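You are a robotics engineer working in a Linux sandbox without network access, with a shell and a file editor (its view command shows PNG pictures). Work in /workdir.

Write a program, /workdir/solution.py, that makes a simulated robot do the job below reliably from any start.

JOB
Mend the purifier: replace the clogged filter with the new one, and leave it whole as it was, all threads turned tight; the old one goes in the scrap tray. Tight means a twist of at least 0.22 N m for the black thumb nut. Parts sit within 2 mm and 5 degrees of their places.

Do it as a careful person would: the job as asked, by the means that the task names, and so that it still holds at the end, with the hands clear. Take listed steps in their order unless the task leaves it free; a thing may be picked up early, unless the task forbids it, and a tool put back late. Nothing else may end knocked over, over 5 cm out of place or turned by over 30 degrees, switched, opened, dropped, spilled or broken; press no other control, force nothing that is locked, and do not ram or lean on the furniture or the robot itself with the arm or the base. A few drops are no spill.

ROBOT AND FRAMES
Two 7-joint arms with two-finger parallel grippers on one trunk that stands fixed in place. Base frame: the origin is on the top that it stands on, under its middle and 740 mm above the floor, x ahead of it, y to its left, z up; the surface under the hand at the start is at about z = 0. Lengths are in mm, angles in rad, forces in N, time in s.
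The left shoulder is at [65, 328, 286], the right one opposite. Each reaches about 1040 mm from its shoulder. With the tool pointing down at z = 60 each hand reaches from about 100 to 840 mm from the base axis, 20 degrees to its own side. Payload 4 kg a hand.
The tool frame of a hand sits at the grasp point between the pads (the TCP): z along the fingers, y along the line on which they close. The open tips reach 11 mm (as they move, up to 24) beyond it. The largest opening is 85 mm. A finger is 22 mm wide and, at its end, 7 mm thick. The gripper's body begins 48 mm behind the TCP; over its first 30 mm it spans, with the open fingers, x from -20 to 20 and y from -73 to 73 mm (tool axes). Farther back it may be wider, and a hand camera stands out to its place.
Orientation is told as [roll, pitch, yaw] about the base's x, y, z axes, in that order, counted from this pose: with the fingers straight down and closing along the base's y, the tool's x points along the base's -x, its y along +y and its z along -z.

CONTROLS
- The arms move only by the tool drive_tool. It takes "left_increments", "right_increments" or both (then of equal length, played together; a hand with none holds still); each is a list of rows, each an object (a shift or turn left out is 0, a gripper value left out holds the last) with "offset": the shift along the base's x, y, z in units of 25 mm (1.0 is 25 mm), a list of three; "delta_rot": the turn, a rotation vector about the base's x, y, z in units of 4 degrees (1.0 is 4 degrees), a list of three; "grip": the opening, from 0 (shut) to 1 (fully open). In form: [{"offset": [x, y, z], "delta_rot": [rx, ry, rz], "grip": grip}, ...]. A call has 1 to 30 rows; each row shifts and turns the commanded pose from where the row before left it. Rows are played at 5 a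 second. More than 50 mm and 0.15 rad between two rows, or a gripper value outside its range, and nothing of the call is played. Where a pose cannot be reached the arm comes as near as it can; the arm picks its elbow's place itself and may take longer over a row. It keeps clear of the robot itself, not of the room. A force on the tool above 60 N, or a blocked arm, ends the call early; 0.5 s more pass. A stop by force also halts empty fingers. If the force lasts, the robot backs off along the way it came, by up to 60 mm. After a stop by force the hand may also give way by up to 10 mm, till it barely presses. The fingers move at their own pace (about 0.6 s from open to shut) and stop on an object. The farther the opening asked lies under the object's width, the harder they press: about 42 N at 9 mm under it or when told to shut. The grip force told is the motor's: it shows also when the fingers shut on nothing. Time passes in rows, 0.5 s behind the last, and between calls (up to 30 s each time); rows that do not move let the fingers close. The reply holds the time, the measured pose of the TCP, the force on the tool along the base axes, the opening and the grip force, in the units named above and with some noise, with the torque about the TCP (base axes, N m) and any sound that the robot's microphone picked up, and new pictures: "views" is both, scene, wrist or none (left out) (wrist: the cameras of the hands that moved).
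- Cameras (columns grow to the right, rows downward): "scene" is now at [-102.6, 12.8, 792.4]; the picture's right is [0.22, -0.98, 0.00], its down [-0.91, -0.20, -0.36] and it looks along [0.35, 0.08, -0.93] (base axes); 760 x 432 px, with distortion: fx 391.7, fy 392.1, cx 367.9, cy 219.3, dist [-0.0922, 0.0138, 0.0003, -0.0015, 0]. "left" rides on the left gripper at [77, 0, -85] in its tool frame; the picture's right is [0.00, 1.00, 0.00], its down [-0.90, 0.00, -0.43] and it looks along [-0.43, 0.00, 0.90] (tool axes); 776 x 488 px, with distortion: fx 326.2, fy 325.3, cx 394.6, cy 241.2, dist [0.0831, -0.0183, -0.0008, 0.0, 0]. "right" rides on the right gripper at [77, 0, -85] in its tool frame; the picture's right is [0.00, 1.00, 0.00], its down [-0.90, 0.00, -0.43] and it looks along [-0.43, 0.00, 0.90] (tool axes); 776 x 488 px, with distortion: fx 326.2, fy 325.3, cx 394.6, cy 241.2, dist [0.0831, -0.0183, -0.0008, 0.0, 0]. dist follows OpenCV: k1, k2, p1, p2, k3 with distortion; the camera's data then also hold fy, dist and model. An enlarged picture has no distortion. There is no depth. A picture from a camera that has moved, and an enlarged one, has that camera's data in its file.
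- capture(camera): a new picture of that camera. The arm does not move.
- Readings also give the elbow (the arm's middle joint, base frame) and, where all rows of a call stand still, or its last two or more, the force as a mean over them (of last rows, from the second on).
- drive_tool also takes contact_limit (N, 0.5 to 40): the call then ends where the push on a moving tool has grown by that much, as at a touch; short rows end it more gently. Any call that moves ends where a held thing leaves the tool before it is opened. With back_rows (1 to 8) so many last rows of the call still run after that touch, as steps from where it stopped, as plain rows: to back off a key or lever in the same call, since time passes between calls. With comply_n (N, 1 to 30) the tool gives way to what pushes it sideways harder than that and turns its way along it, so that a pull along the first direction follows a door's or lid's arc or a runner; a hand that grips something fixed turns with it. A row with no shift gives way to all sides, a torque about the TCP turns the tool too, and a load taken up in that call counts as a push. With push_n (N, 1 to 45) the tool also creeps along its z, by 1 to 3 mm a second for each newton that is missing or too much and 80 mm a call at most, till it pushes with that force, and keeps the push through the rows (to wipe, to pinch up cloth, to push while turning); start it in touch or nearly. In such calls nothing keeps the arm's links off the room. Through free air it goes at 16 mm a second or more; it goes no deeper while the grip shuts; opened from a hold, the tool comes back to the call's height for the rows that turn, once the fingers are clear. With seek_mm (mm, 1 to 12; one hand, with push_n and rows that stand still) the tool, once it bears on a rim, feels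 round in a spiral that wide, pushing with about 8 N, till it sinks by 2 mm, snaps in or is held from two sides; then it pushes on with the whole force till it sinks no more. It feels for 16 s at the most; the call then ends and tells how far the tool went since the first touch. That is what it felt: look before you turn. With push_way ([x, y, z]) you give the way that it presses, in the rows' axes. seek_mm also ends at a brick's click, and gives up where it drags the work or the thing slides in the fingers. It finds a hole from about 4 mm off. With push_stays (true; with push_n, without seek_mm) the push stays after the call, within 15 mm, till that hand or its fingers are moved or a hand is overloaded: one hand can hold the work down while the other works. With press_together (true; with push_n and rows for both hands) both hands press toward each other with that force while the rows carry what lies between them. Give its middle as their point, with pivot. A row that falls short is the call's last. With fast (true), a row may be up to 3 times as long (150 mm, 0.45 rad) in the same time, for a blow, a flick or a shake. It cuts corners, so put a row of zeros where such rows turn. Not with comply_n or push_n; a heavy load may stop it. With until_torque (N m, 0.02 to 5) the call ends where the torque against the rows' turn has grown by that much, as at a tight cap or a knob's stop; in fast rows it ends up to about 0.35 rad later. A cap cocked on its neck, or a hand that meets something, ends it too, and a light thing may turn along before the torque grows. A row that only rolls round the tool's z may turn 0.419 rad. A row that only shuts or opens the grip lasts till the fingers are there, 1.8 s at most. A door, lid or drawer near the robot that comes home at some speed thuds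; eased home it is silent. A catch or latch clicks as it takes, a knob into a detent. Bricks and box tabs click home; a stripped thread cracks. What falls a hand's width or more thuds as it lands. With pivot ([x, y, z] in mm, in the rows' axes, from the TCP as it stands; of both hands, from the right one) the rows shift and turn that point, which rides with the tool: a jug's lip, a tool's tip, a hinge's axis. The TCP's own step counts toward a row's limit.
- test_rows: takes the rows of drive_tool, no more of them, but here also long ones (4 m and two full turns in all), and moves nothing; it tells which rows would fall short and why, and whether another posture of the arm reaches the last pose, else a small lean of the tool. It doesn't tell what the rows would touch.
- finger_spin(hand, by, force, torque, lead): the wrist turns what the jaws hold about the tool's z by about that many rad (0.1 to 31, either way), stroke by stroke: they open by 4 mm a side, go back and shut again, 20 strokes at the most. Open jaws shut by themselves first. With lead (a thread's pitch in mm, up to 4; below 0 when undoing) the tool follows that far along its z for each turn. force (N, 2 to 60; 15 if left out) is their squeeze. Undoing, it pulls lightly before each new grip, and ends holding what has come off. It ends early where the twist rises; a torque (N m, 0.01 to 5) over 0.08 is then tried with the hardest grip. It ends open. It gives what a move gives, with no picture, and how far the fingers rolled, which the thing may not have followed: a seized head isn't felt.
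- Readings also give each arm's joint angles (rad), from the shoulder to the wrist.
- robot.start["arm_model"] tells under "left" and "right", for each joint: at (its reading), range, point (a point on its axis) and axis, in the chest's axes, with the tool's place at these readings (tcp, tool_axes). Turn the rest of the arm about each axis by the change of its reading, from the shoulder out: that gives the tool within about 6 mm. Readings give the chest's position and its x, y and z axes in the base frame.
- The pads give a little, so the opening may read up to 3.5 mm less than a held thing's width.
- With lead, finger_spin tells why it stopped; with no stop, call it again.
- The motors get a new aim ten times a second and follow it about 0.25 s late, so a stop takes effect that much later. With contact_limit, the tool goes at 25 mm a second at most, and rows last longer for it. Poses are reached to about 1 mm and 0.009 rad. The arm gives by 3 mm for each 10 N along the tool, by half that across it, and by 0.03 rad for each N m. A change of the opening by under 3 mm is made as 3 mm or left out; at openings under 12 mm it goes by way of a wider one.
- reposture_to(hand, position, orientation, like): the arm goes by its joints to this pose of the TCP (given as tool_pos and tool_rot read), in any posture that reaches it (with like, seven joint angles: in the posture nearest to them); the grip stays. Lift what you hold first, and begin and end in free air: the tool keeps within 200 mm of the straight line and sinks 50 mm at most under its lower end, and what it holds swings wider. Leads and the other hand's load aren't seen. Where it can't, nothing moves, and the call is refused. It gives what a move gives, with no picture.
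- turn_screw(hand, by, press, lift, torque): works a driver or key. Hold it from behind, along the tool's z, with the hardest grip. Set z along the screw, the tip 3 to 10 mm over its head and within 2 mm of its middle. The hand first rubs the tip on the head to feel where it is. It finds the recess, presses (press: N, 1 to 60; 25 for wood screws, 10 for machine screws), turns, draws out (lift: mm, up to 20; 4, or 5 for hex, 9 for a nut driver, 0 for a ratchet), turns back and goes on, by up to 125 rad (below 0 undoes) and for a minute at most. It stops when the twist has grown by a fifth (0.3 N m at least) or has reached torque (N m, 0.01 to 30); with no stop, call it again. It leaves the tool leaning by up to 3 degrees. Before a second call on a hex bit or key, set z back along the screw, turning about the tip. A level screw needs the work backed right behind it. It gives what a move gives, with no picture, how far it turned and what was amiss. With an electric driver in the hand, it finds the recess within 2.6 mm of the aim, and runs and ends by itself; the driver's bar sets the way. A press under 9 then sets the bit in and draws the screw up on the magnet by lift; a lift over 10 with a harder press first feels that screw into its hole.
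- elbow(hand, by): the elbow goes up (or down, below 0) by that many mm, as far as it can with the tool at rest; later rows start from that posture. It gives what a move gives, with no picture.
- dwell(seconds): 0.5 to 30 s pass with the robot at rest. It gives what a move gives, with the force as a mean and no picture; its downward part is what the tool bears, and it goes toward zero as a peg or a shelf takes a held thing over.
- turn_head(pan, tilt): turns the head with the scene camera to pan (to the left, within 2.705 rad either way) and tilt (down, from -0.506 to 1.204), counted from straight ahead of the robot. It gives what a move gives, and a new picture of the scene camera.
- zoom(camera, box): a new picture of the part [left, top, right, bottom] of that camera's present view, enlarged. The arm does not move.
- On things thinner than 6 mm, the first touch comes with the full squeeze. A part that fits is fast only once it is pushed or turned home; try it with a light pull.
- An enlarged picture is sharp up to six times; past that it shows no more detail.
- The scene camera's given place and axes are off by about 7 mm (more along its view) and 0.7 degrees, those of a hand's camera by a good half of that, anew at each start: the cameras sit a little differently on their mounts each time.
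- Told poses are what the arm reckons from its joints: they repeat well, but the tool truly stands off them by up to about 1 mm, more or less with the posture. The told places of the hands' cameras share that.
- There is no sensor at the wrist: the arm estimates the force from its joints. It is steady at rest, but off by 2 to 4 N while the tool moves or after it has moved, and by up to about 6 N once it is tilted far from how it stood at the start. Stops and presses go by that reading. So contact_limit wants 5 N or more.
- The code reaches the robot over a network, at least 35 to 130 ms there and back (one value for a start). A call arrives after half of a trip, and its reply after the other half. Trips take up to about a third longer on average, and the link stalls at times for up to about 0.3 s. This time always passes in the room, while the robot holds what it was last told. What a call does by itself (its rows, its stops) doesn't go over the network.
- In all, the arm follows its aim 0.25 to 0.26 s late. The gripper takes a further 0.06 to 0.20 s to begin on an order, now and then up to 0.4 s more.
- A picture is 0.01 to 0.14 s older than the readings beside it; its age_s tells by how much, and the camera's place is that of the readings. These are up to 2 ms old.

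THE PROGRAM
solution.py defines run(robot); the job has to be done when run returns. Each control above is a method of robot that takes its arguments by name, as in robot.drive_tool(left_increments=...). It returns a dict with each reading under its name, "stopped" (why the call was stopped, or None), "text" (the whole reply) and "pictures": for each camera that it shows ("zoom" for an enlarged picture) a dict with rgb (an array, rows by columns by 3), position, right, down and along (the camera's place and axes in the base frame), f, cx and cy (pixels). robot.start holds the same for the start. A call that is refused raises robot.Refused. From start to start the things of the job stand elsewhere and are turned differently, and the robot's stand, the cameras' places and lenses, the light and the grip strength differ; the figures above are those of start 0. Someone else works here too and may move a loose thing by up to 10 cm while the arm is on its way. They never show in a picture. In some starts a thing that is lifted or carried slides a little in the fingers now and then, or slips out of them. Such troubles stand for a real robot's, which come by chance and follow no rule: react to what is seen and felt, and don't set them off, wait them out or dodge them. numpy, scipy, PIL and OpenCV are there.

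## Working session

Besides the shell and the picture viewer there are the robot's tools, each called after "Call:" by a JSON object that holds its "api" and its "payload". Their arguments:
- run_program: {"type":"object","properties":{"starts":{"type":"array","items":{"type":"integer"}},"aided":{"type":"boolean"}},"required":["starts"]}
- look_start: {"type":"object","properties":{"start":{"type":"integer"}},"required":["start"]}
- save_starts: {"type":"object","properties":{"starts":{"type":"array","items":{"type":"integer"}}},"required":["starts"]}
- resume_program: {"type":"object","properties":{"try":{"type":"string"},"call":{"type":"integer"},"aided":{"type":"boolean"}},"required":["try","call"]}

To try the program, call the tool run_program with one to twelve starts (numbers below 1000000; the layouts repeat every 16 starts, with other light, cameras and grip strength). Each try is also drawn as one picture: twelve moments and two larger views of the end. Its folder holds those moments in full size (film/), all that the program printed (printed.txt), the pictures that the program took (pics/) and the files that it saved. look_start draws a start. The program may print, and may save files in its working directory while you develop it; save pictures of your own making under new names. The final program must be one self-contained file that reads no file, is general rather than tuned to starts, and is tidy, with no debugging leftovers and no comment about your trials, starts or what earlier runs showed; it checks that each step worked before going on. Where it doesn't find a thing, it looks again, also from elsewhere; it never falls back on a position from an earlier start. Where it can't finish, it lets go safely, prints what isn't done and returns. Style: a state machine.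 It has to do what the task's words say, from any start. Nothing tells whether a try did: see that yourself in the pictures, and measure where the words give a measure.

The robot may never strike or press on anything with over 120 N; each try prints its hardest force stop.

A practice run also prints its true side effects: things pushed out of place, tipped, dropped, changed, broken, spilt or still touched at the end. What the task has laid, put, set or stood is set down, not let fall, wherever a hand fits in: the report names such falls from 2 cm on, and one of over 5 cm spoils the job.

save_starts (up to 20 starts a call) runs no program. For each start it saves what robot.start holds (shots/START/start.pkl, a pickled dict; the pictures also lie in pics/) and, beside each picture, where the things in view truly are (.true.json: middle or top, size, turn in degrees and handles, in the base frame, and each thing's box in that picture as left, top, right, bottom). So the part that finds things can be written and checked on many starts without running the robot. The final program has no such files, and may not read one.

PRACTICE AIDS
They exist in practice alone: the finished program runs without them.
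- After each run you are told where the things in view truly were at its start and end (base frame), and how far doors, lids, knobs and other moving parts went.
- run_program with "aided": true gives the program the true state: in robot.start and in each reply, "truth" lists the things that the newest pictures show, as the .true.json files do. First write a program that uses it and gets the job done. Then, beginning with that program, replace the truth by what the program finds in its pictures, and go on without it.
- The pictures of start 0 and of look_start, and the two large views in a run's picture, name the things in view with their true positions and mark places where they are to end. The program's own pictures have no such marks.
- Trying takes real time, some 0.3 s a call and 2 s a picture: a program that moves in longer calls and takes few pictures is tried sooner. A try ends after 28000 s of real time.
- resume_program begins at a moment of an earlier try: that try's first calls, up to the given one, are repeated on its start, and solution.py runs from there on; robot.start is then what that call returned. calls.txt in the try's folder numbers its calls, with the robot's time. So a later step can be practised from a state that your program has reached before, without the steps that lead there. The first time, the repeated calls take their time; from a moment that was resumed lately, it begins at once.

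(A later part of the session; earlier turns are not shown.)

```bash
cd /workdir; mkdir -p dev; cat > dev/base.py <<'E'
import numpy as np, cv2, pickle, math
from scipy.spatial.transform import Rotation as Rot
R0=np.diag([-1.,1,-1])
class H:
    def __init__(s,robot):
        s.r=robot; s.last=robot.start
    def pose(s,h):
        return np.array(s.last[h+'_tool_pos'],float), Rot.from_euler('xyz',s.last[h+'_tool_rot']).as_matrix()@R0
    def rows(s,h,p,rpy,grip=None,step=45,n=None,frm=None):
        p0,Ra=frm or s.pose(h)
        Rb=Rot.from_euler('xyz',rpy).as_matrix()@R0
        rv=Rot.from_matrix(Rb@Ra.T).as_rotvec(); d=np.array(p,float)-p0
        n=n or max(1,math.ceil(np.linalg.norm(d)/step),math.ceil(np.linalg.norm(rv)/0.14))
        row={'offset':list(d/n/25),'delta_rot':list(np.degrees(rv)/n/4)}
        if grip is not None: row['grip']=grip
        return [dict(row) for _ in range(n)]
    def drive(s,h,rows,**k):
        s.last=s.r.drive_tool(**{h+'_increments':rows},**k); s.show(h); return s.last
    def go(s,h,p,rpy,grip=None,step=45,**k):
        rows=s.rows(h,p,rpy,grip,step)
        while rows:
            s.drive(h,rows[:30],**k); rows=rows[30:]
        return s.last
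    def show(s,h):
        l=s.last
        print('t',l['time_s'],h,l[h+'_tool_pos'],l[h+'_tool_rot'],'F',l[h+'_contact_force'],'M',l[h+'_moment'],'gap',l[h+'_finger_gap'],l[h+'_grasp_force'],'q',l[h+'_joint angles'],'stop',l['stopped'])
    def call(s,name,**k):
        s.last=getattr(s.r,name)(**k); print(name,k,'\n',s.last['text']); return s.last
def truth(rep,name):
    for t in rep['truth']:
        if t['name']==name: return t
E
cat dev/base.py > solution.py; cat >> solution.py <<'E'
def run(robot):
    h=H(robot)
    print(robot.start['truth'])
    r=robot.zoom(camera='scene',box=[360,20,600,185]); print(r.keys(), r['text'])
    r=robot.zoom(camera='scene',box=[280,160,420,250])
    c=np.array([230,61,0.])
    t=robot.test_rows(right_increments=h.rows('right',c+[0,0,200],[0,0,0])); print(t)
    h.go('right',[250,-31,300],[0,0,0])
    h.go('right',c+[0,0,220],[0,0,0],views='both')
    print(h.last['text'])
    h.go('right',c+[0,0,160],[0,0,0],views='wrist')
    h.go('right',c+[0,0,125],[0,0,0],views='wrist')
    h.go('right',c+[0,0,260],[0,0,0])
    h.go('right',c+[30,-100,260],[0,-0.7,0],views='wrist')
    r=robot.zoom(camera='right',box=[200,50,600,330])
E
```

```text
(no output)
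```

Call:
{"api": "run_program", "payload": {"starts": [0], "aided": true}}

```text
start 0: the program ran to its end; ended at 8 s after 10 calls; force stops 0; side effects: none; picture: runs/002_start0/film.png
truly, at the start (base frame, mm): blue purifier housing middle [230.0, 61.0, 51.0], turned -73.0 degrees; new filter middle [209.0, 206.0, 20.0], turned 58.0 degrees; steel filter guard middle [230.0, 61.0, 62.0], turned -73.0 degrees; black thumb nut middle [230.0, 61.0, 99.0], turned -73.0 degrees; clogged filter middle [230.0, 61.0, 54.0], turned -73.0 degrees; scrap top [226.0, -160.0, 4.0], turned -54.0 degrees; leaflet middle [462.0, -80.0, 133.0], turned -82.0 degrees; small white push button middle [303.0, 480.0, 18.0], turned -90.0 degrees; scrap tray middle [226.0, -160.0, 18.0], turned -54.0 degrees; yellow push button middle [228.0, 445.0, 18.0], turned -90.0 degrees; leaflet middle [466.0, 720.0, 133.0], turned -90.0 degrees
truly, at the end (base frame, mm): blue purifier housing middle [230.0, 61.0, 51.0], turned -73.0 degrees; new filter middle [209.0, 206.0, 20.0], turned 58.0 degrees; steel filter guard middle [230.0, 61.0, 62.0], turned -73.0 degrees; black thumb nut middle [230.0, 61.0, 99.0], turned -73.0 degrees; clogged filter middle [230.0, 61.0, 54.0], turned -73.0 degrees; leaflet middle [462.0, -80.0, 133.0], turned -82.0 degrees; scrap tray middle [226.0, -160.0, 18.0], turned -54.0 degrees; small white push button middle [303.0, 480.0, 18.0], turned -90.0 degrees; yellow push button middle [228.0, 445.0, 18.0], turned -90.0 degrees; leaflet middle [466.0, 720.0, 133.0], turned -90.0 degrees
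0.0, 133.0], 'size': [420.0, 193.0, 265.0], 'yaw': -82.0, 'tilt': 0, 'foot_top_z': [0.0, 265.0]}, {'name': 'small white push button', 'centre': [303.0, 480.0, 18.0], 'size': [28.0, 28.0, 36.0], 'yaw': -90.0, 'tilt': 0, 'foot_top_z': [0.0, 36.0]}, {'name': 'scrap tray', 'centre': [226.0, -160.0, 18.0], 'size': [150.0, 120.0, 35.0], 'yaw': -54.0, 'tilt': 0, 'foot_top_z': [0.0, 35.0]}, {'name': 'yellow push button', 'centre': [228.0, 445.0, 18.0], 'size': [34.0, 34.0, 36.0], 'yaw': -90.0, 'tilt': 0, 'foot_top_z': [0.0, 36.0]}, {'name': 'leaflet', 'centre': [466.0, 720.0, 133.0], 'size': [420.0, 193.0, 265.0], 'yaw': -90.0, 'tilt': 0, 'foot_top_z': [0.0, 265.0]}], 'pictures': {}}
t 1.6 right [250.0, -31.2, 299.9] [0.0, -0.002, 0.002] F [1.3, -1.5, 0.1] M [-0.05, 0.14, 0.04] gap 85.1 0.1 q [0.817, 0.136, -0.213, 1.74, 0.031, 1.267, 2.105] stop None
t 2.8 right [229.9, 61.7, 219.6] [-0.005, 0.0, 0.0] F [1.0, -1.9, 0.4] M [0.24, 0.04, -0.02] gap 85.1 0.0 q [0.997, 0.382, -0.225, 1.691, 0.096, 1.084, 1.89] stop None
time_s: 2.8
left_tool_pos: [411.8, 354.4, 303.0]
left_tool_rot: [0.002, 0.002, 0.0]
left_contact_force: [-0.8, 0.1, -0.4]
left_moment: [-0.04, -0.14, 0.0]
left_finger_gap: 85.1
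left_grasp_force: 0.1
left_joint angles: [1.995, -0.675, 1.37, 1.768, 0.66, 1.543, 2.438]
left_elbow: [175.9, 560.9, 618.1]
right_tool_pos: [229.9, 61.7, 219.6]
right_tool_rot: [-0.005, 0.0, 0.0]
right_contact_force: [1.0, -1.9, 0.4]
right_moment: [0.24, 0.04, -0.02]
right_finger_gap: 85.1
right_grasp_force: 0.0
right_joint angles: [0.997, 0.382, -0.225, 1.691, 0.096, 1.084, 1.89]
right_elbow: [148.9, -202.1, 677.2]
right joints allow a turn about the tool's z of: [5.76, -2.094]
chest position: [-0.1, -0.1, 285.8]
chest axes: [[1.0, 0.0, 0.0], [0.0, 1.0, 0.0], [0.0, 0.0, 1.0]]
head pan, tilt: [0.22, 1.201]
t 3.9 right [230.4, 60.1, 160.1] [0.003, 0.003, 0.0] F [0.3, -0.7, 0.7] M [-0.02, 0.1, 0.01] gap 85.1 0.0 q [0.99, 0.456, -0.227, 1.799, 0.122, 0.899, 1.871] stop None
t 4.7 right [230.0, 60.8, 125.1] [0.003, 0.003, 0.0] F [0.7, -0.8, 0.1] M [-0.06, 0.03, -0.1] gap 85.1 0.1 q [0.998, 0.515, -0.222, 1.841, 0.145, 0.799, 1.848] stop None
t 5.8 right [229.2, 61.6, 260.6] [0.003, -0.002, 0.0] F [-0.3, -0.3, -0.6] M [-0.08, -0.08, -0.1] gap 85.1 0.1 q [0.984, 0.335, -0.239, 1.618, 0.084, 1.196, 1.901] stop None
t 7.5 right [260.8, -39.7, 259.7] [0.004, -0.7, -0.009] F [0.4, -1.9, 1.4] M [0.04, 0.15, -0.13] gap 85.1 0.0 q [1.511, 0.131, -0.056, 2.155, 0.846, 1.049, 1.054] stop None
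```

```bash
cd /workdir; ls -R runs/002_start0; cat runs/002_start0/calls.txt | cut -c1-200; grep -v "^\[{" runs/002_start0/printed.txt | head -8 | cut -c1-900
```

```text
runs/002_start0:
calls.txt
film
film.png
pics
printed.txt
solution.py

runs/002_start0/film:
00_0s.png
01_0s.png
02_0s.png
03_3s.png
04_3s.png
05_3s.png
06_3s.png
07_3s.png
08_3s.png
09_8s.png
10_8s.png
11_8s.png

runs/002_start0/pics:
000_left.json
000_left.png
000_right.json
000_right.png
000_scene.json
000_scene.png
001_zoom.json
001_zoom.png
002_zoom.json
002_zoom.png
005_right.json
005_right.png
005_scene.json
005_scene.png
006_right.json
006_right.png
007_right.json
007_right.png
009_right.json
009_right.png
010_zoom.json
010_zoom.png
1 0.1 s zoom
2 0.2 s zoom
3 0.3 s test_rows
4 1.6 s drive_tool
5 2.8 s drive_tool
6 3.9 s drive_tool
7 4.7 s drive_tool
8 5.8 s drive_tool
9 7.5 s drive_tool
10 7.6 s zoom
dict_keys(['stopped', 'text', '2.45 times; it has an f, cx and cy of its own', 'truth', 'pictures']) 2.45 times; it has an f, cx and cy of its own
{'stopped': None, 'text': 'every row is in reach', 'every row is in reach': '', 'truth': [{'name': 'blue purifier housing', 'centre': [230.0, 61.0, 51.0], 'size': [126.0, 126.0, 102.0], 'yaw': -73.0, 'tilt': 0, 'foot_top_z': [0.0, 102.0]}, {'name': 'new filter', 'centre': [209.0, 206.0, 20.0], 'size': [56.0, 56.0, 40.0], 'yaw': 58.0, 'tilt': 0, 'foot_top_z': [0.0, 40.0]}, {'name': 'steel filter guard', 'centre': [230.0, 61.0, 62.0], 'size': [70.0, 70.0, 56.0], 'yaw': -73.0, 'tilt': 0, 'foot_top_z': [34.0, 90.0]}, {'name': 'black thumb nut', 'centre': [230.0, 61.0, 99.0], 'size': [36.0, 36.0, 18.0], 'yaw': -73.0, 'tilt': 0, 'foot_top_z': [90.0, 108.0]}, {'name': 'clogged filter', 'centre': [230.0, 61.0, 54.0], 'size': [56.0, 56.0, 40.0], 'yaw': -73.0,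 'tilt': 0, 'foot_top_z': [34.0, 74.0]}, {'name': 'scrap', 'top': [226.0, -160.0, 4.0], 'size': [144.0, 114.0], 'yaw': -54.0}, {'name': 'lea
t 1.6 right [250.0, -31.2, 299.9] [0.0, -0.002, 0.002] F [1.3, -1.5, 0.1] M [-0.05, 0.14, 0.04] gap 85.1 0.1 q [0.817, 0.136, -0.213, 1.74, 0.031, 1.267, 2.105] stop None
t 2.8 right [229.9, 61.7, 219.6] [-0.005, 0.0, 0.0] F [1.0, -1.9, 0.4] M [0.24, 0.04, -0.02] gap 85.1 0.0 q [0.997, 0.382, -0.225, 1.691, 0.096, 1.084, 1.89] stop None
time_s: 2.8
left_tool_pos: [411.8, 354.4, 303.0]
left_tool_rot: [0.002, 0.002, 0.0]
left_contact_force: [-0.8, 0.1, -0.4]
```

View /workdir/runs/002_start0/film.png

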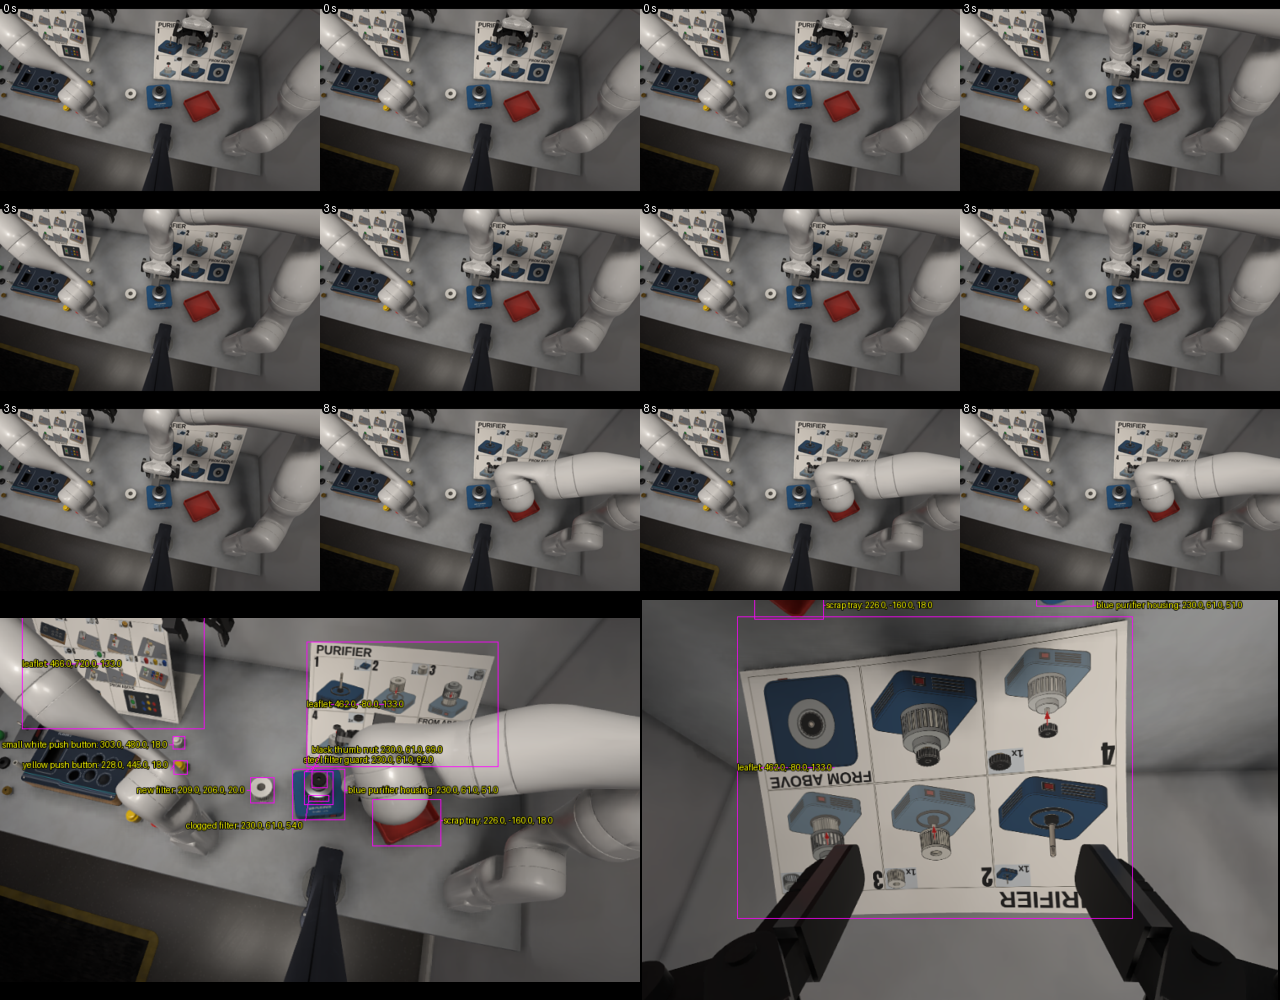

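```bash
cd /workdir; python3 -c "
import cv2,numpy as np
d='runs/002_start0/pics/'
a=[cv2.imread(d+f) for f in ['010_zoom.png','002_zoom.png','005_right.png','007_right.png']]
print([x.shape for x in a])
a[0]=a[0][::-1,::-1]
a=[cv2.resize(x,(776,int(776*x.shape[0]/x.shape[1]))) for x in a]
def pad(x): return np.pad(x,((0,550-x.shape[0]),(0,0),(0,0)))
a=[pad(x) for x in a]
cv2.imwrite('pics/a.png',np.vstack([np.hstack(a[:2]),np.hstack(a[2:])]))
"; cat runs/002_start0/pics/010_zoom.json
```

```text
[(487, 776, 3), (434, 760, 3), (488, 776, 3), (488, 776, 3)]
{"position": [147.5, -38.7, 275.3], "right": [0.0067, 1.0, 0.0005], "down": [0.4117, -0.0032, 0.9113], "along": [0.9113, -0.0058, -0.4117], "f": 577.5, "cx": 379.1, "cy": 330.6, "age_s": 0.033}
```

View /workdir/pics/a.png

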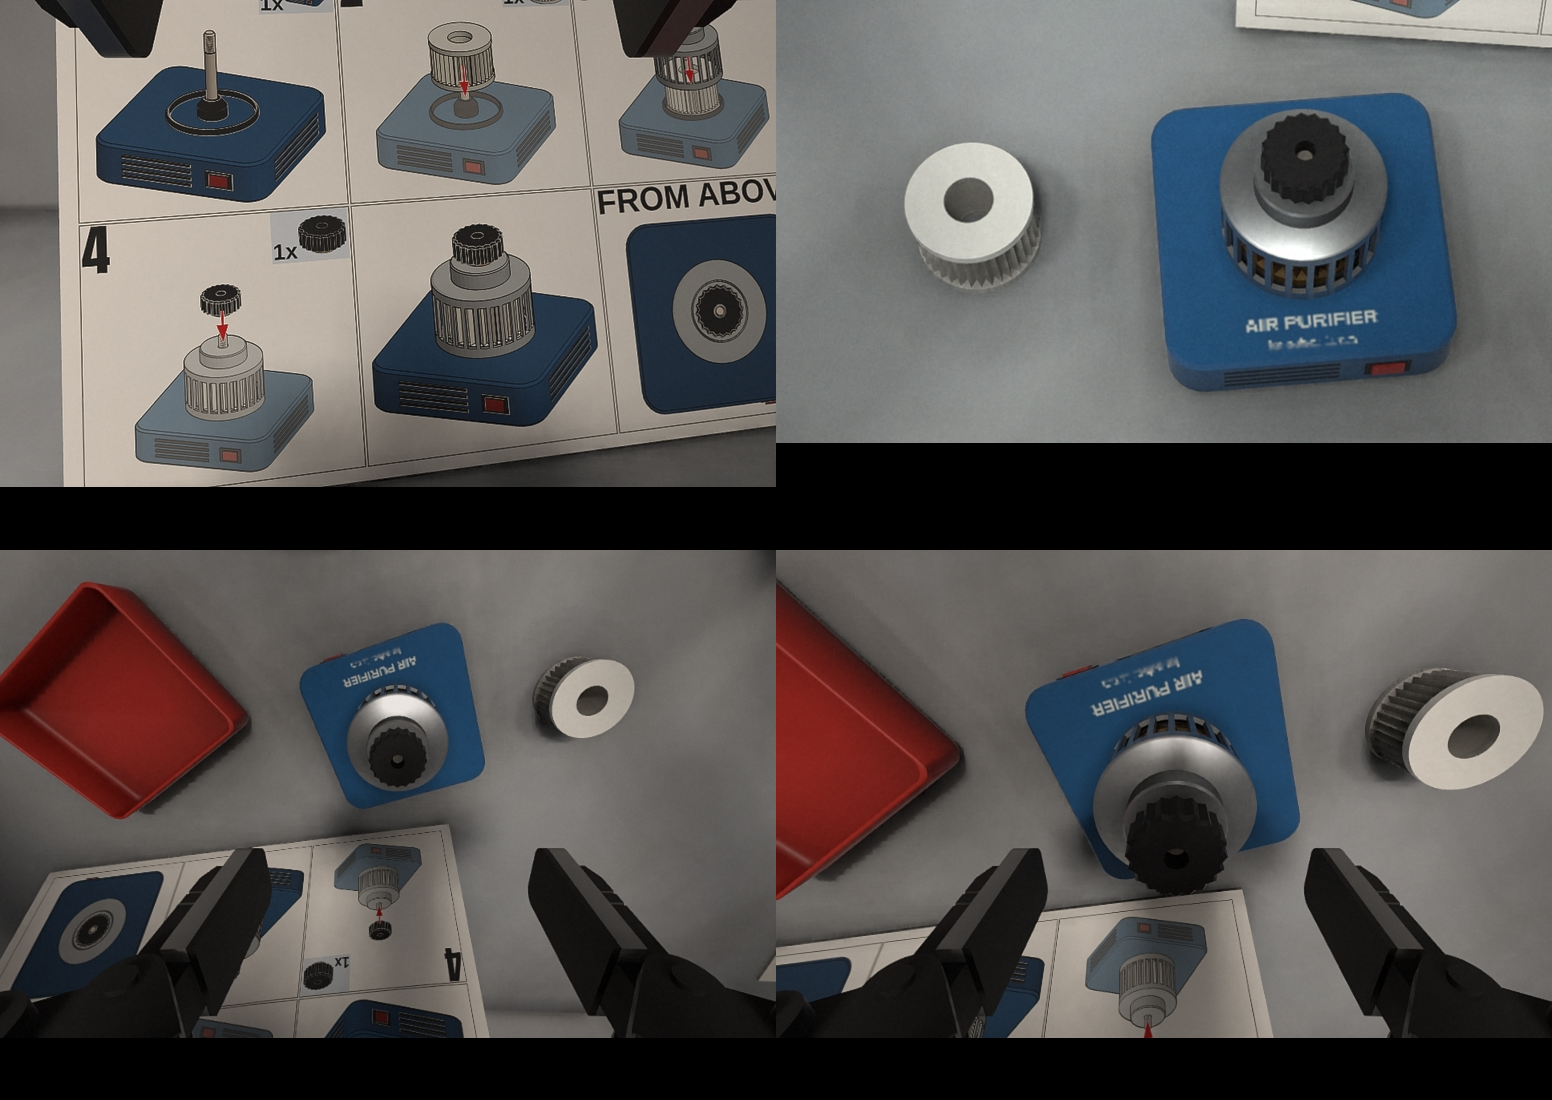

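```bash
cd /workdir; cat >> dev/base.py <<'E'
def tr(h,names=('housing','nut','guard','filter')):
    for t in h.last.get('truth',[]):
        if any(n in t['name'] for n in names): print('    T',t['name'],t['centre'],t['yaw'],t['tilt'],t['foot_top_z'])
def spin(h,hand,**k):
    h.last=h.r.finger_spin(hand=hand,**k); print('SPIN',k); h.show(hand)
    print('   ',[l for l in h.last['text'].split('\n') if not l.startswith(('left_','right_','chest','head','time_s'))])
def look(h,cam):
    r=h.r.capture(camera=cam); h.last['truth']=r.get('truth',[]); tr(h)
E
cat dev/base.py > solution.py; cat >> solution.py <<'E'
def run(robot):
    h=H(robot)
    c=np.array([230,61,0.])
    h.go('right',[250,-31,300],[0,0,0])
    h.go('right',c+[0,0,160],[0,0,0],grip=0.65)
    h.go('right',c+[0,0,116],[0,0,0],step=10,views='wrist'); tr(h)
    h.drive('right',[{'grip':0.0}],views='wrist'); tr(h)
    spin(h,'right',by=-1.0,force=40,lead=-1.25); look(h,'right')
    spin(h,'right',by=-6.28,force=20,lead=-1.25); look(h,'right')
    spin(h,'right',by=-6.28,force=20,lead=-1.25); look(h,'right')
E
```

```text
(no output)
```

Call:
{"api": "run_program", "payload": {"starts": [0], "aided": true}}

```text
start 0: the program ran to its end; ended at 87 s after 10 calls; force stops 0; side effects: none; picture: runs/003_start0/film.png
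truly, at the start (base frame, mm): blue purifier housing middle [230.0, 61.0, 51.0], turned -73.0 degrees; new filter middle [209.0, 206.0, 20.0], turned 58.0 degrees; steel filter guard middle [230.0, 61.0, 62.0], turned -73.0 degrees; black thumb nut middle [230.0, 61.0, 99.0], turned -73.0 degrees; clogged filter middle [230.0, 61.0, 54.0], turned -73.0 degrees; scrap top [226.0, -160.0, 4.0], turned -54.0 degrees; leaflet middle [462.0, -80.0, 133.0], turned -82.0 degrees; small white push button middle [303.0, 480.0, 18.0], turned -90.0 degrees; scrap tray middle [226.0, -160.0, 18.0], turned -54.0 degrees; yellow push button middle [228.0, 445.0, 18.0], turned -90.0 degrees; leaflet middle [466.0, 720.0, 133.0], turned -90.0 degrees
truly, at the end (base frame, mm): blue purifier housing middle [230.0, 62.0, 51.0], turned -73.0 degrees; new filter middle [209.0, 206.0, 20.0], turned 58.0 degrees; steel filter guard middle [230.0, 62.0, 62.0], turned -73.0 degrees; black thumb nut middle [230.0, 62.0, 102.0], turned -17.0 degrees; clogged filter middle [230.0, 62.0, 54.0], turned -73.0 degrees; scrap top [226.0, -160.0, 4.0], turned -54.0 degrees; scrap tray middle [226.0, -160.0, 18.0], turned -54.0 degrees; leaflet middle [462.0, -80.0, 133.0], turned -82.0 degrees; small white push button middle [303.0, 480.0, 18.0], turned -90.0 degrees; yellow push button middle [228.0, 445.0, 18.0], turned -90.0 degrees; blue push button middle [148.0, 445.0, 18.0], turned -90.0 degrees; red push button middle [68.0, 445.0, 18.0], turned -90.0 degrees; leaflet middle [466.0, 720.0, 133.0], turned -90.0 degrees
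0] -73.0 0 [0.0, 102.0]
    T new filter [209.0, 206.0, 20.0] 58.0 0 [0.0, 40.0]
    T steel filter guard [230.0, 61.0, 62.0] -73.0 0 [34.0, 90.0]
    T black thumb nut [230.0, 61.0, 99.0] -73.0 0 [90.0, 108.0]
    T clogged filter [230.0, 61.0, 54.0] -73.0 0 [34.0, 74.0]
t 6.1 right [230.8, 61.4, 117.0] [0.004, 0.004, 0.002] F [0.0, 1.1, 0.0] M [0.06, 0.01, 0.06] gap 35.3 41.9 q [1.011, 0.529, -0.202, 1.85, 0.14, 0.775, 1.857] stop None
    T blue purifier housing [230.0, 62.0, 51.0] -73.0 0 [0.0, 102.0]
    T new filter [209.0, 206.0, 20.0] 58.0 0 [0.0, 40.0]
    T steel filter guard [230.0, 62.0, 62.0] -73.0 0 [34.0, 90.0]
    T black thumb nut [230.0, 62.0, 99.0] -73.0 0 [90.0, 109.0]
    T clogged filter [230.0, 62.0, 54.0] -73.0 0 [34.0, 74.0]
SPIN {'by': -1.0, 'force': 40, 'lead': -1.25}
t 12.2 right [230.5, 61.0, 116.6] [0.0, 0.002, 1.0] F [0.2, -0.7, 0.9] M [0.12, -0.04, 0.04] gap 52.1 0.1 q [0.707, 0.625, -0.67, 1.836, 0.501, 0.859, 2.52] stop None
    ['fingers rolled: -0.995', 'strokes: 1']
    T blue purifier housing [230.0, 62.0, 51.0] -73.0 0 [0.0, 102.0]
    T new filter [209.0, 206.0, 20.0] 58.0 0 [0.0, 40.0]
    T steel filter guard [230.0, 62.0, 62.0] -73.0 0 [34.0, 90.0]
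    T black thumb nut [230.0, 62.0, 99.0] -16.0 0 [90.0, 109.0]
    T clogged filter [230.0, 62.0, 54.0] -73.0 0 [34.0, 74.0]
SPIN {'by': -6.28, 'force': 20, 'lead': -1.25}
t 49.3 right [230.0, 61.9, 118.0] [-0.01, 0.002, 0.998] F [0.9, -1.7, -1.0] M [0.07, 0.16, 0.13] gap 52.1 0.1 q [0.6, 0.702, -0.88, 1.827, 0.672, 0.946, 2.358] stop None
    ['fingers rolled: -6.283', 'strokes: 3']
    T blue purifier housing [230.0, 62.0, 51.0] -73.0 0 [0.0, 102.0]
    T new filter [209.0, 206.0, 20.0] 58.0 0 [0.0, 40.0]
    T steel filter guard [230.0, 62.0, 62.0] -73.0 0 [34.0, 90.0]
    T black thumb nut [230.0, 62.0, 101.0] -17.0 0 [91.0, 110.0]
    T clogged filter [230.0, 62.0, 54.0] -73.0 0 [34.0, 74.0]
SPIN {'by': -6.28, 'force': 20, 'lead': -1.25}
t 86.4 right [230.1, 61.8, 118.7] [0.0, -0.005, 0.997] F [1.3, -1.5, 0.3] M [0.13, 0.05, -0.02] gap 52.1 0.0 q [0.546, 0.738, -0.969, 1.833, 0.737, 0.972, 2.302] stop None
    ['fingers rolled: -6.283', 'strokes: 3']
    T blue purifier housing [230.0, 62.0, 51.0] -73.0 0 [0.0, 102.0]
    T new filter [209.0, 206.0, 20.0] 58.0 0 [0.0, 40.0]
    T steel filter guard [230.0, 62.0, 62.0] -73.0 0 [34.0, 90.0]
    T black thumb nut [230.0, 62.0, 102.0] -17.0 0 [93.0, 111.0]
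    T clogged filter [230.0, 62.0, 54.0] -73.0 0 [34.0, 74.0]
```

```bash
cd /workdir; cat dev/base.py > solution.py; cat >> solution.py <<'E'
def run(robot):
    h=H(robot)
    for i in range(4):
        spin(h,'right',by=-25,force=20,lead=-1.25); look(h,'right')
        if h.last['right_finger_gap']<45: break
    p,R=h.pose('right')
    h.drive('right',[{'offset':[0,0,0.4]}]*4,views='both'); tr(h)
E
```

```text
(no output)
```

Call:
{"api": "resume_program", "payload": {"try": "003_start0", "call": 10, "aided": true}}

```text
start 0: the program ran to its end; ended at 225 s after 5 calls; force stops 0; side effects: ft nut is still touched; picture: runs/004_start0/film.png
truly, at the start (base frame, mm): blue purifier housing middle [230.0, 61.0, 51.0], turned -73.0 degrees; new filter middle [209.0, 206.0, 20.0], turned 58.0 degrees; steel filter guard middle [230.0, 61.0, 62.0], turned -73.0 degrees; black thumb nut middle [230.0, 61.0, 99.0], turned -73.0 degrees; clogged filter middle [230.0, 61.0, 54.0], turned -73.0 degrees; scrap top [226.0, -160.0, 4.0], turned -54.0 degrees; leaflet middle [462.0, -80.0, 133.0], turned -82.0 degrees; small white push button middle [303.0, 480.0, 18.0], turned -90.0 degrees; scrap tray middle [226.0, -160.0, 18.0], turned -54.0 degrees; yellow push button middle [228.0, 445.0, 18.0], turned -90.0 degrees; leaflet middle [466.0, 720.0, 133.0], turned -90.0 degrees
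truly, at the end (base frame, mm): blue purifier housing middle [230.0, 62.0, 51.0], turned -73.0 degrees; new filter middle [209.0, 206.0, 20.0], turned 58.0 degrees; steel filter guard middle [230.0, 62.0, 62.0], turned -73.0 degrees; black thumb nut middle [230.0, 61.0, 153.0], turned 21.0 degrees; clogged filter middle [230.0, 62.0, 54.0], turned -73.0 degrees; scrap top [226.0, -160.0, 4.0], turned -54.0 degrees; scrap tray middle [226.0, -160.0, 18.0], turned -54.0 degrees; leaflet middle [462.0, -80.0, 133.0], turned -82.0 degrees; small white push button middle [303.0, 480.0, 18.0], turned -90.0 degrees; yellow push button middle [228.0, 445.0, 18.0], turned -90.0 degrees; blue push button middle [148.0, 445.0, 18.0], turned -90.0 degrees; leaflet middle [466.0, 720.0, 133.0], turned -90.0 degrees
SPIN {'by': -25, 'force': 20, 'lead': -1.25}
t 156.3 right [230.2, 61.3, 122.9] [0.011, -0.007, 1.688] F [0.3, -0.7, -0.4] M [0.06, -0.02, 0.04] gap 52.1 0.1 q [0.443, 0.871, -1.206, 1.822, 0.901, 1.122, 2.855] stop None
    ['fingers rolled: -13.265', 'strokes: 5']
    T blue purifier housing [230.0, 62.0, 51.0] -73.0 0 [0.0, 102.0]
    T new filter [209.0, 206.0, 20.0] 58.0 0 [0.0, 40.0]
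    T steel filter guard [230.0, 62.0, 62.0] -73.0 0 [34.0, 90.0]
    T black thumb nut [230.0, 62.0, 105.0] 22.0 0 [95.0, 114.0]
    T clogged filter [230.0, 62.0, 54.0] -73.0 0 [34.0, 74.0]
SPIN {'by': -25, 'force': 20, 'lead': -1.25}
t 223.4 right [230.6, 61.1, 131.4] [0.002, -0.001, 1.681] F [0.1, -0.2, -0.3] M [0.07, -0.13, -0.03] gap 34.6 42.3 q [0.442, 0.866, -1.229, 1.813, 0.901, 1.154, 2.843] stop it has come off its thread and is still held
    ['fingers rolled: -12.566', 'strokes: 5', 'stopped: it has come off its thread and is still held']
    T blue purifier housing [230.0, 62.0, 51.0] -73.0 0 [0.0, 102.0]
    T new filter [209.0, 206.0, 20.0] 58.0 0 [0.0, 40.0]
    T steel filter guard [230.0, 62.0, 62.0] -73.0 0 [34.0, 90.0]
    T black thumb nut [230.0, 62.0, 112.0] 21.0 1 [102.0, 122.0]
    T clogged filter [230.0, 62.0, 54.0] -73.0 0 [34.0, 74.0]
t 224.9 right [230.3, 60.6, 172.2] [0.002, -0.001, 1.681] F [0.8, -0.8, -1.0] M [0.16, 0.11, -0.18] gap 34.6 41.7 q [0.414, 0.812, -1.288, 1.758, 0.827, 1.236, 2.896] stop None
    T blue purifier housing [230.0, 62.0, 51.0] -73.0 0 [0.0, 102.0]
    T new filter [209.0, 206.0, 20.0] 58.0 0 [0.0, 40.0]
    T steel filter guard [230.0, 62.0, 62.0] -73.0 0 [34.0, 90.0]
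    T black thumb nut [230.0, 61.0, 153.0] 21.0 1 [143.0, 162.0]
    T clogged filter [230.0, 62.0, 54.0] -73.0 0 [34.0, 74.0]
```

```bash
cd /workdir; cat runs/004_start0/calls.txt; cat dev/base.py > solution.py; cat >> solution.py <<'E'
def run(robot):
    h=H(robot); R='right'
    c=np.array([230,61.5,0.]); Y=[0,0,0]
    h.go(R,c+[0,0,172],Y,views='wrist'); tr(h)
    n=np.array([110,150,0.]); g=np.array([310,230,0.])
    h.go(R,n+[0,0,172],Y); h.go(R,n+[0,0,35],Y)
    h.go(R,n+[0,0,10],Y,step=3,contact_limit=6,views='wrist'); tr(h)
    h.drive(R,[{'grip':0.62}]); h.go(R,n+[0,0,150],Y,views='wrist'); tr(h)
    h.go(R,c+[0,0,150],Y,grip=1.0,views='wrist'); tr(h)
    h.go(R,c+[0,0,66],Y,step=15,views='wrist')
    h.drive(R,[{'grip':0.0}],views='wrist'); tr(h)
    h.go(R,c+[0,0,86],Y,step=5,views='wrist'); tr(h)
    h.go(R,c+[0,0,160],Y,step=15,views='wrist'); tr(h)
    h.go(R,g+[0,0,160],Y); h.go(R,g+[0,0,45],Y)
    h.go(R,g+[0,0,20],Y,step=3,contact_limit=6,views='wrist'); tr(h)
    h.drive(R,[{'grip':1.0}]); h.go(R,g+[0,0,150],Y,views='wrist'); tr(h)
    h.go(R,c+[0,0,150],Y,grip=0.9,views='wrist'); tr(h)
    h.go(R,c+[0,0,66],Y,step=15,views='wrist')
    h.drive(R,[{'grip':0.6}],views='wrist'); tr(h)
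    h.go(R,c+[0,0,86],Y,step=5,views='wrist'); tr(h)
    h.go(R,c+[0,0,160],Y,step=15,views='wrist'); tr(h)
    t=np.array([226,-160,0.])
    h.go(R,t+[0,0,160],Y); h.go(R,t+[0,0,50],Y)
    h.go(R,t+[0,0,20],Y,step=3,contact_limit=6,views='wrist'); tr(h)
    h.drive(R,[{'grip':0.85}]); h.go(R,t+[0,0,160],Y,views='wrist'); tr(h)
    h.go(R,c+[0,0,160],Y,views='both'); tr(h)
    robot.zoom(camera='right',box=[280,130,520,300])
E
```

```text
1 1.2 s drive_tool
2 2.6 s drive_tool
3 4.1 s drive_tool
4 6.1 s drive_tool
5 12.2 s finger_spin
6 12.3 s capture
7 49.3 s finger_spin
8 49.4 s capture
9 86.4 s finger_spin
10 86.5 s capture
11 156.3 s finger_spin
12 156.4 s capture
13 223.4 s finger_spin
14 223.5 s capture
15 224.9 s drive_tool
```

Call:
{"api": "resume_program", "payload": {"try": "004_start0", "call": 15, "aided": true}}

```text
start 0: the program ran to its end; ended at 268 s after 28 calls; force stops 0; side effects: none; picture: runs/005_start0/film.png
truly, at the start (base frame, mm): blue purifier housing middle [230.0, 61.0, 51.0], turned -73.0 degrees; new filter middle [209.0, 206.0, 20.0], turned 58.0 degrees; steel filter guard middle [230.0, 61.0, 62.0], turned -73.0 degrees; black thumb nut middle [230.0, 61.0, 99.0], turned -73.0 degrees; clogged filter middle [230.0, 61.0, 54.0], turned -73.0 degrees; scrap top [226.0, -160.0, 4.0], turned -54.0 degrees; leaflet middle [462.0, -80.0, 133.0], turned -82.0 degrees; small white push button middle [303.0, 480.0, 18.0], turned -90.0 degrees; scrap tray middle [226.0, -160.0, 18.0], turned -54.0 degrees; yellow push button middle [228.0, 445.0, 18.0], turned -90.0 degrees; leaflet middle [466.0, 720.0, 133.0], turned -90.0 degrees
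truly, at the end (base frame, mm): blue purifier housing middle [230.0, 62.0, 51.0], turned -73.0 degrees; new filter middle [209.0, 206.0, 20.0], turned 58.0 degrees; steel filter guard middle [310.0, 230.0, 28.0], turned -73.0 degrees; black thumb nut middle [111.0, 150.0, 9.0], turned -76.0 degrees; clogged filter middle [227.0, -160.0, 24.0], turned -73.0 degrees; scrap top [226.0, -160.0, 4.0], turned -54.0 degrees; scrap tray middle [226.0, -160.0, 18.0], turned -54.0 degrees; leaflet middle [462.0, -80.0, 133.0], turned -82.0 degrees; small white push button middle [303.0, 480.0, 18.0], turned -90.0 degrees; yellow push button middle [228.0, 445.0, 18.0], turned -90.0 degrees; leaflet middle [466.0, 720.0, 133.0], turned -90.0 degrees
ght [230.3, 61.2, 159.8] [0.0, 0.0, 0.0] F [0.9, -0.7, -0.8] M [0.14, 0.08, -0.18] gap 55.4 16.9 q [0.606, 0.595, -0.833, 1.778, 0.515, 1.0, 1.501] stop None
    T blue purifier housing [230.0, 62.0, 51.0] -73.0 0 [0.0, 102.0]
    T new filter [209.0, 206.0, 20.0] 58.0 0 [0.0, 40.0]
    T steel filter guard [310.0, 230.0, 28.0] -73.0 0 [0.0, 56.0]
    T black thumb nut [111.0, 150.0, 9.0] -76.0 0 [0.0, 19.0]
    T clogged filter [231.0, 61.0, 148.0] -73.0 0 [128.0, 168.0]
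t 259.9 right [225.2, -159.6, 159.7] [0.002, 0.0, 0.0] F [1.5, -0.7, -0.4] M [0.03, 0.01, -0.08] gap 55.4 17.0 q [-0.194, 0.197, -1.105, 2.327, 0.262, 0.742, 2.044] stop None
t 261.2 right [225.9, -159.9, 49.7] [0.0, 0.002, 0.0] F [1.2, -1.7, 0.3] M [0.15, 0.25, 0.09] gap 55.4 16.5 q [0.393, 0.499, -0.522, 2.498, 0.883, 0.312, 1.422] stop None
t 263.1 right [226.1, -160.2, 35.8] [-0.002, 0.001, 0.0] F [1.3, -1.1, 2.5] M [0.16, 0.21, 0.01] gap 55.4 16.8 q [0.492, 0.532, -0.394, 2.513, 0.988, 0.237, 1.33] stop stopped in row 6 (right hand): the force on the tool changed by as much as was asked; the commanded pose now lies on the row's line, as far along as the tool got
    T blue purifier housing [230.0, 62.0, 51.0] -73.0 0 [0.0, 102.0]
    T new filter [209.0, 206.0, 20.0] 58.0 0 [0.0, 40.0]
    T steel filter guard [310.0, 230.0, 28.0] -73.0 0 [0.0, 56.0]
    T clogged filter [227.0, -160.0, 24.0] -73.0 0 [4.0, 44.0]
t 264.2 right [226.1, -160.2, 35.7] [-0.002, 0.001, 0.0] F [1.6, -1.1, 1.9] M [0.19, 0.2, 0.01] gap 72.9 0.1 q [0.492, 0.532, -0.394, 2.513, 0.988, 0.236, 1.33] stop None
t 265.7 right [226.3, -159.8, 159.2] [0.0, -0.002, 0.0] F [0.5, -0.9, -0.6] M [0.01, 0.08, -0.09] gap 72.9 0.0 q [-0.216, 0.215, -1.141, 2.325, 0.291, 0.747, 2.011] stop None
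    T blue purifier housing [230.0, 62.0, 51.0] -73.0 0 [0.0, 102.0]
    T new filter [209.0, 206.0, 20.0] 58.0 0 [0.0, 40.0]
    T steel filter guard [310.0, 230.0, 28.0] -73.0 0 [0.0, 56.0]
    T clogged filter [227.0, -160.0, 24.0] -73.0 0 [4.0, 44.0]
t 267.5 right [229.6, 61.9, 160.2] [-0.004, 0.002, 0.0] F [0.7, -1.8, -0.7] M [0.24, 0.01, -0.05] gap 72.9 0.1 q [0.593, 0.611, -0.864, 1.773, 0.538, 1.018, 1.478] stop None
    T blue purifier housing [230.0, 62.0, 51.0] -73.0 0 [0.0, 102.0]
    T new filter [209.0, 206.0, 20.0] 58.0 0 [0.0, 40.0]
    T steel filter guard [310.0, 230.0, 28.0] -73.0 0 [0.0, 56.0]
    T black thumb nut [111.0, 150.0, 9.0] -76.0 0 [0.0, 19.0]
    T clogged filter [227.0, -160.0, 24.0] -73.0 0 [4.0, 44.0]
```

```bash
cd /workdir; grep -v "^    T" runs/005_start0/printed.txt | cut -c1-125 | head -22; ls runs/005_start0/pics/*.png | xargs -n1 basename | tr '\n' ' '; cat > dev/mont.py <<'E'
import cv2,numpy as np,sys
# usage: mont.py out cols width files...
out,cols,w=sys.argv[1],int(sys.argv[2]),int(sys.argv[3]); fs=sys.argv[4:]
hh=int(w*488/776); ims=[]
for f in fs:
    x=cv2.imread(f); s=min(w/x.shape[1],hh/x.shape[0]); x=cv2.resize(x,None,fx=s,fy=s,interpolation=cv2.INTER_AREA)
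    c=np.zeros((hh,w,3),np.uint8); c[:x.shape[0],:x.shape[1]]=x[:hh,:w]
    cv2.putText(c,'/'.join(f.split('/')[-3::2])[-34:],(3,13),0,0.42,(0,255,0),1); ims.append(c)
while len(ims)%cols: ims.append(np.zeros_like(ims[0]))
cv2.imwrite(out,np.vstack([np.hstack(ims[i:i+cols]) for i in range(0,len(ims),cols)]))
E
python3 dev/mont.py pics/a.png 3 520 $(ls runs/005_start0/pics/*_right.png runs/005_start0/pics/*zoom.png | sort | tail -n +2 | awk 'NR!=2 && NR!=5 && NR!=12 && NR!=15' | head -15)
```

```text
t 228.1 right [230.2, 61.8, 171.6] [-0.003, 0.0, 0.003] F [0.0, -2.1, -1.1] M [0.31, -0.13, 0.04] gap 34.6 41.6 q [0.592, 0.5
t 229.5 right [109.7, 151.3, 172.1] [0.002, 0.0, 0.004] F [1.2, -1.3, 0.4] M [0.15, 0.08, -0.1] gap 34.6 41.9 q [0.984, 0.684
t 230.8 right [110.6, 149.8, 35.1] [0.0, 0.001, -0.005] F [1.2, -1.7, -0.1] M [0.21, -0.06, -0.01] gap 34.6 41.7 q [1.063, 0.
t 232.4 right [110.6, 149.6, 28.8] [-0.002, 0.001, -0.005] F [0.9, -1.3, 1.9] M [0.08, -0.05, 0.11] gap 34.6 41.8 q [1.066, 0
t 233.4 right [110.6, 149.6, 28.8] [-0.002, 0.001, -0.005] F [0.8, -1.2, 1.3] M [0.08, -0.06, 0.11] gap 52.8 0.0 q [1.066, 0.
t 234.6 right [110.4, 150.2, 149.7] [0.007, 0.0, 0.004] F [0.3, -0.9, -1.6] M [0.03, 0.08, -0.09] gap 52.8 0.1 q [0.99, 0.707
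t 235.9 right [229.5, 60.7, 150.4] [0.0, -0.002, 0.004] F [0.2, -0.4, 0.6] M [-0.05, -0.01, -0.02] gap 84.8 0.0 q [0.607, 0.6
t 237.9 right [230.1, 61.4, 65.1] [-0.005, -0.003, -0.005] F [-0.1, -0.9, 1.0] M [0.11, -0.14, 0.05] gap 84.8 0.0 q [0.696, 0
t 239.6 right [229.8, 61.5, 65.6] [-0.005, -0.003, -0.005] F [0.3, -0.5, 1.0] M [0.05, -0.06, 0.09] gap 69.6 41.1 q [0.698, 0
t 241.2 right [230.7, 61.8, 86.3] [0.002, 0.007, -0.005] F [1.1, -0.3, -2.3] M [-0.03, 0.17, 0.0] gap 69.6 41.7 q [0.661, 0.7
t 242.8 right [229.4, 60.8, 159.8] [-0.003, -0.004, 0.003] F [-0.2, -0.4, -0.9] M [-0.03, -0.08, -0.03] gap 69.6 41.3 q [0.6,
t 244.5 right [309.8, 229.9, 159.3] [0.0, 0.002, 0.005] F [0.2, -0.9, 0.1] M [0.1, -0.02, 0.03] gap 69.6 41.6 q [0.852, 0.956
t 245.7 right [310.6, 230.5, 46.1] [0.005, -0.003, -0.003] F [1.1, -2.5, 0.1] M [0.28, 0.15, 0.08] gap 69.6 41.6 q [0.853, 1.
t 247.7 right [310.1, 229.6, 31.9] [0.002, -0.002, -0.006] F [1.1, -1.0, 1.7] M [-0.01, 0.13, 0.11] gap 69.6 41.5 q [0.857, 1
t 248.7 right [310.0, 229.5, 31.7] [0.0, -0.002, -0.004] F [1.0, -1.2, 1.2] M [0.03, 0.12, 0.12] gap 85.1 0.0 q [0.857, 1.1, 
t 250.0 right [309.7, 229.8, 150.6] [-0.003, 0.001, 0.005] F [1.2, -1.1, -0.2] M [0.08, 0.13, -0.12] gap 85.1 0.1 q [0.859, 0
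t 251.6 right [231.1, 60.9, 149.8] [0.003, -0.002, -0.002] F [0.2, 0.4, -0.6] M [-0.22, 0.17, -0.06] gap 76.6 0.1 q [0.614, 0
t 253.4 right [229.2, 62.2, 65.6] [-0.002, 0.002, -0.002] F [1.1, -1.0, 1.0] M [0.14, 0.0, -0.09] gap 76.6 0.1 q [0.703, 0.74
t 255.1 right [229.1, 62.1, 65.5] [-0.002, 0.002, -0.002] F [0.9, -1.1, 0.7] M [0.14, -0.01, -0.06] gap 55.4 16.3 q [0.703, 0
t 256.7 right [230.5, 62.0, 86.3] [-0.002, 0.002, -0.002] F [0.1, -2.0, -1.8] M [0.37, 0.17, -0.2] gap 55.4 16.2 q [0.679, 0.
t 258.3 right [230.3, 61.2, 159.8] [0.0, 0.0, 0.0] F [0.9, -0.7, -0.8] M [0.14, 0.08, -0.18] gap 55.4 16.9 q [0.606, 0.595, -
t 259.9 right [225.2, -159.6, 159.7] [0.002, 0.0, 0.0] F [1.5, -0.7, -0.4] M [0.03, 0.01, -0.08] gap 55.4 17.0 q [-0.194, 0.1
024_right.png 024_scene.png 025_right.png 028_right.png 030_right.png 031_right.png 032_right.png 034_right.png 035_right.png 036_right.png 039_right.png 041_right.png 042_right.png 044_right.png 045_right.png 046_right.png 047_right.png 050_right.png 052_right.png 054_right.png 054_scene.png 055_zoom.png 
```

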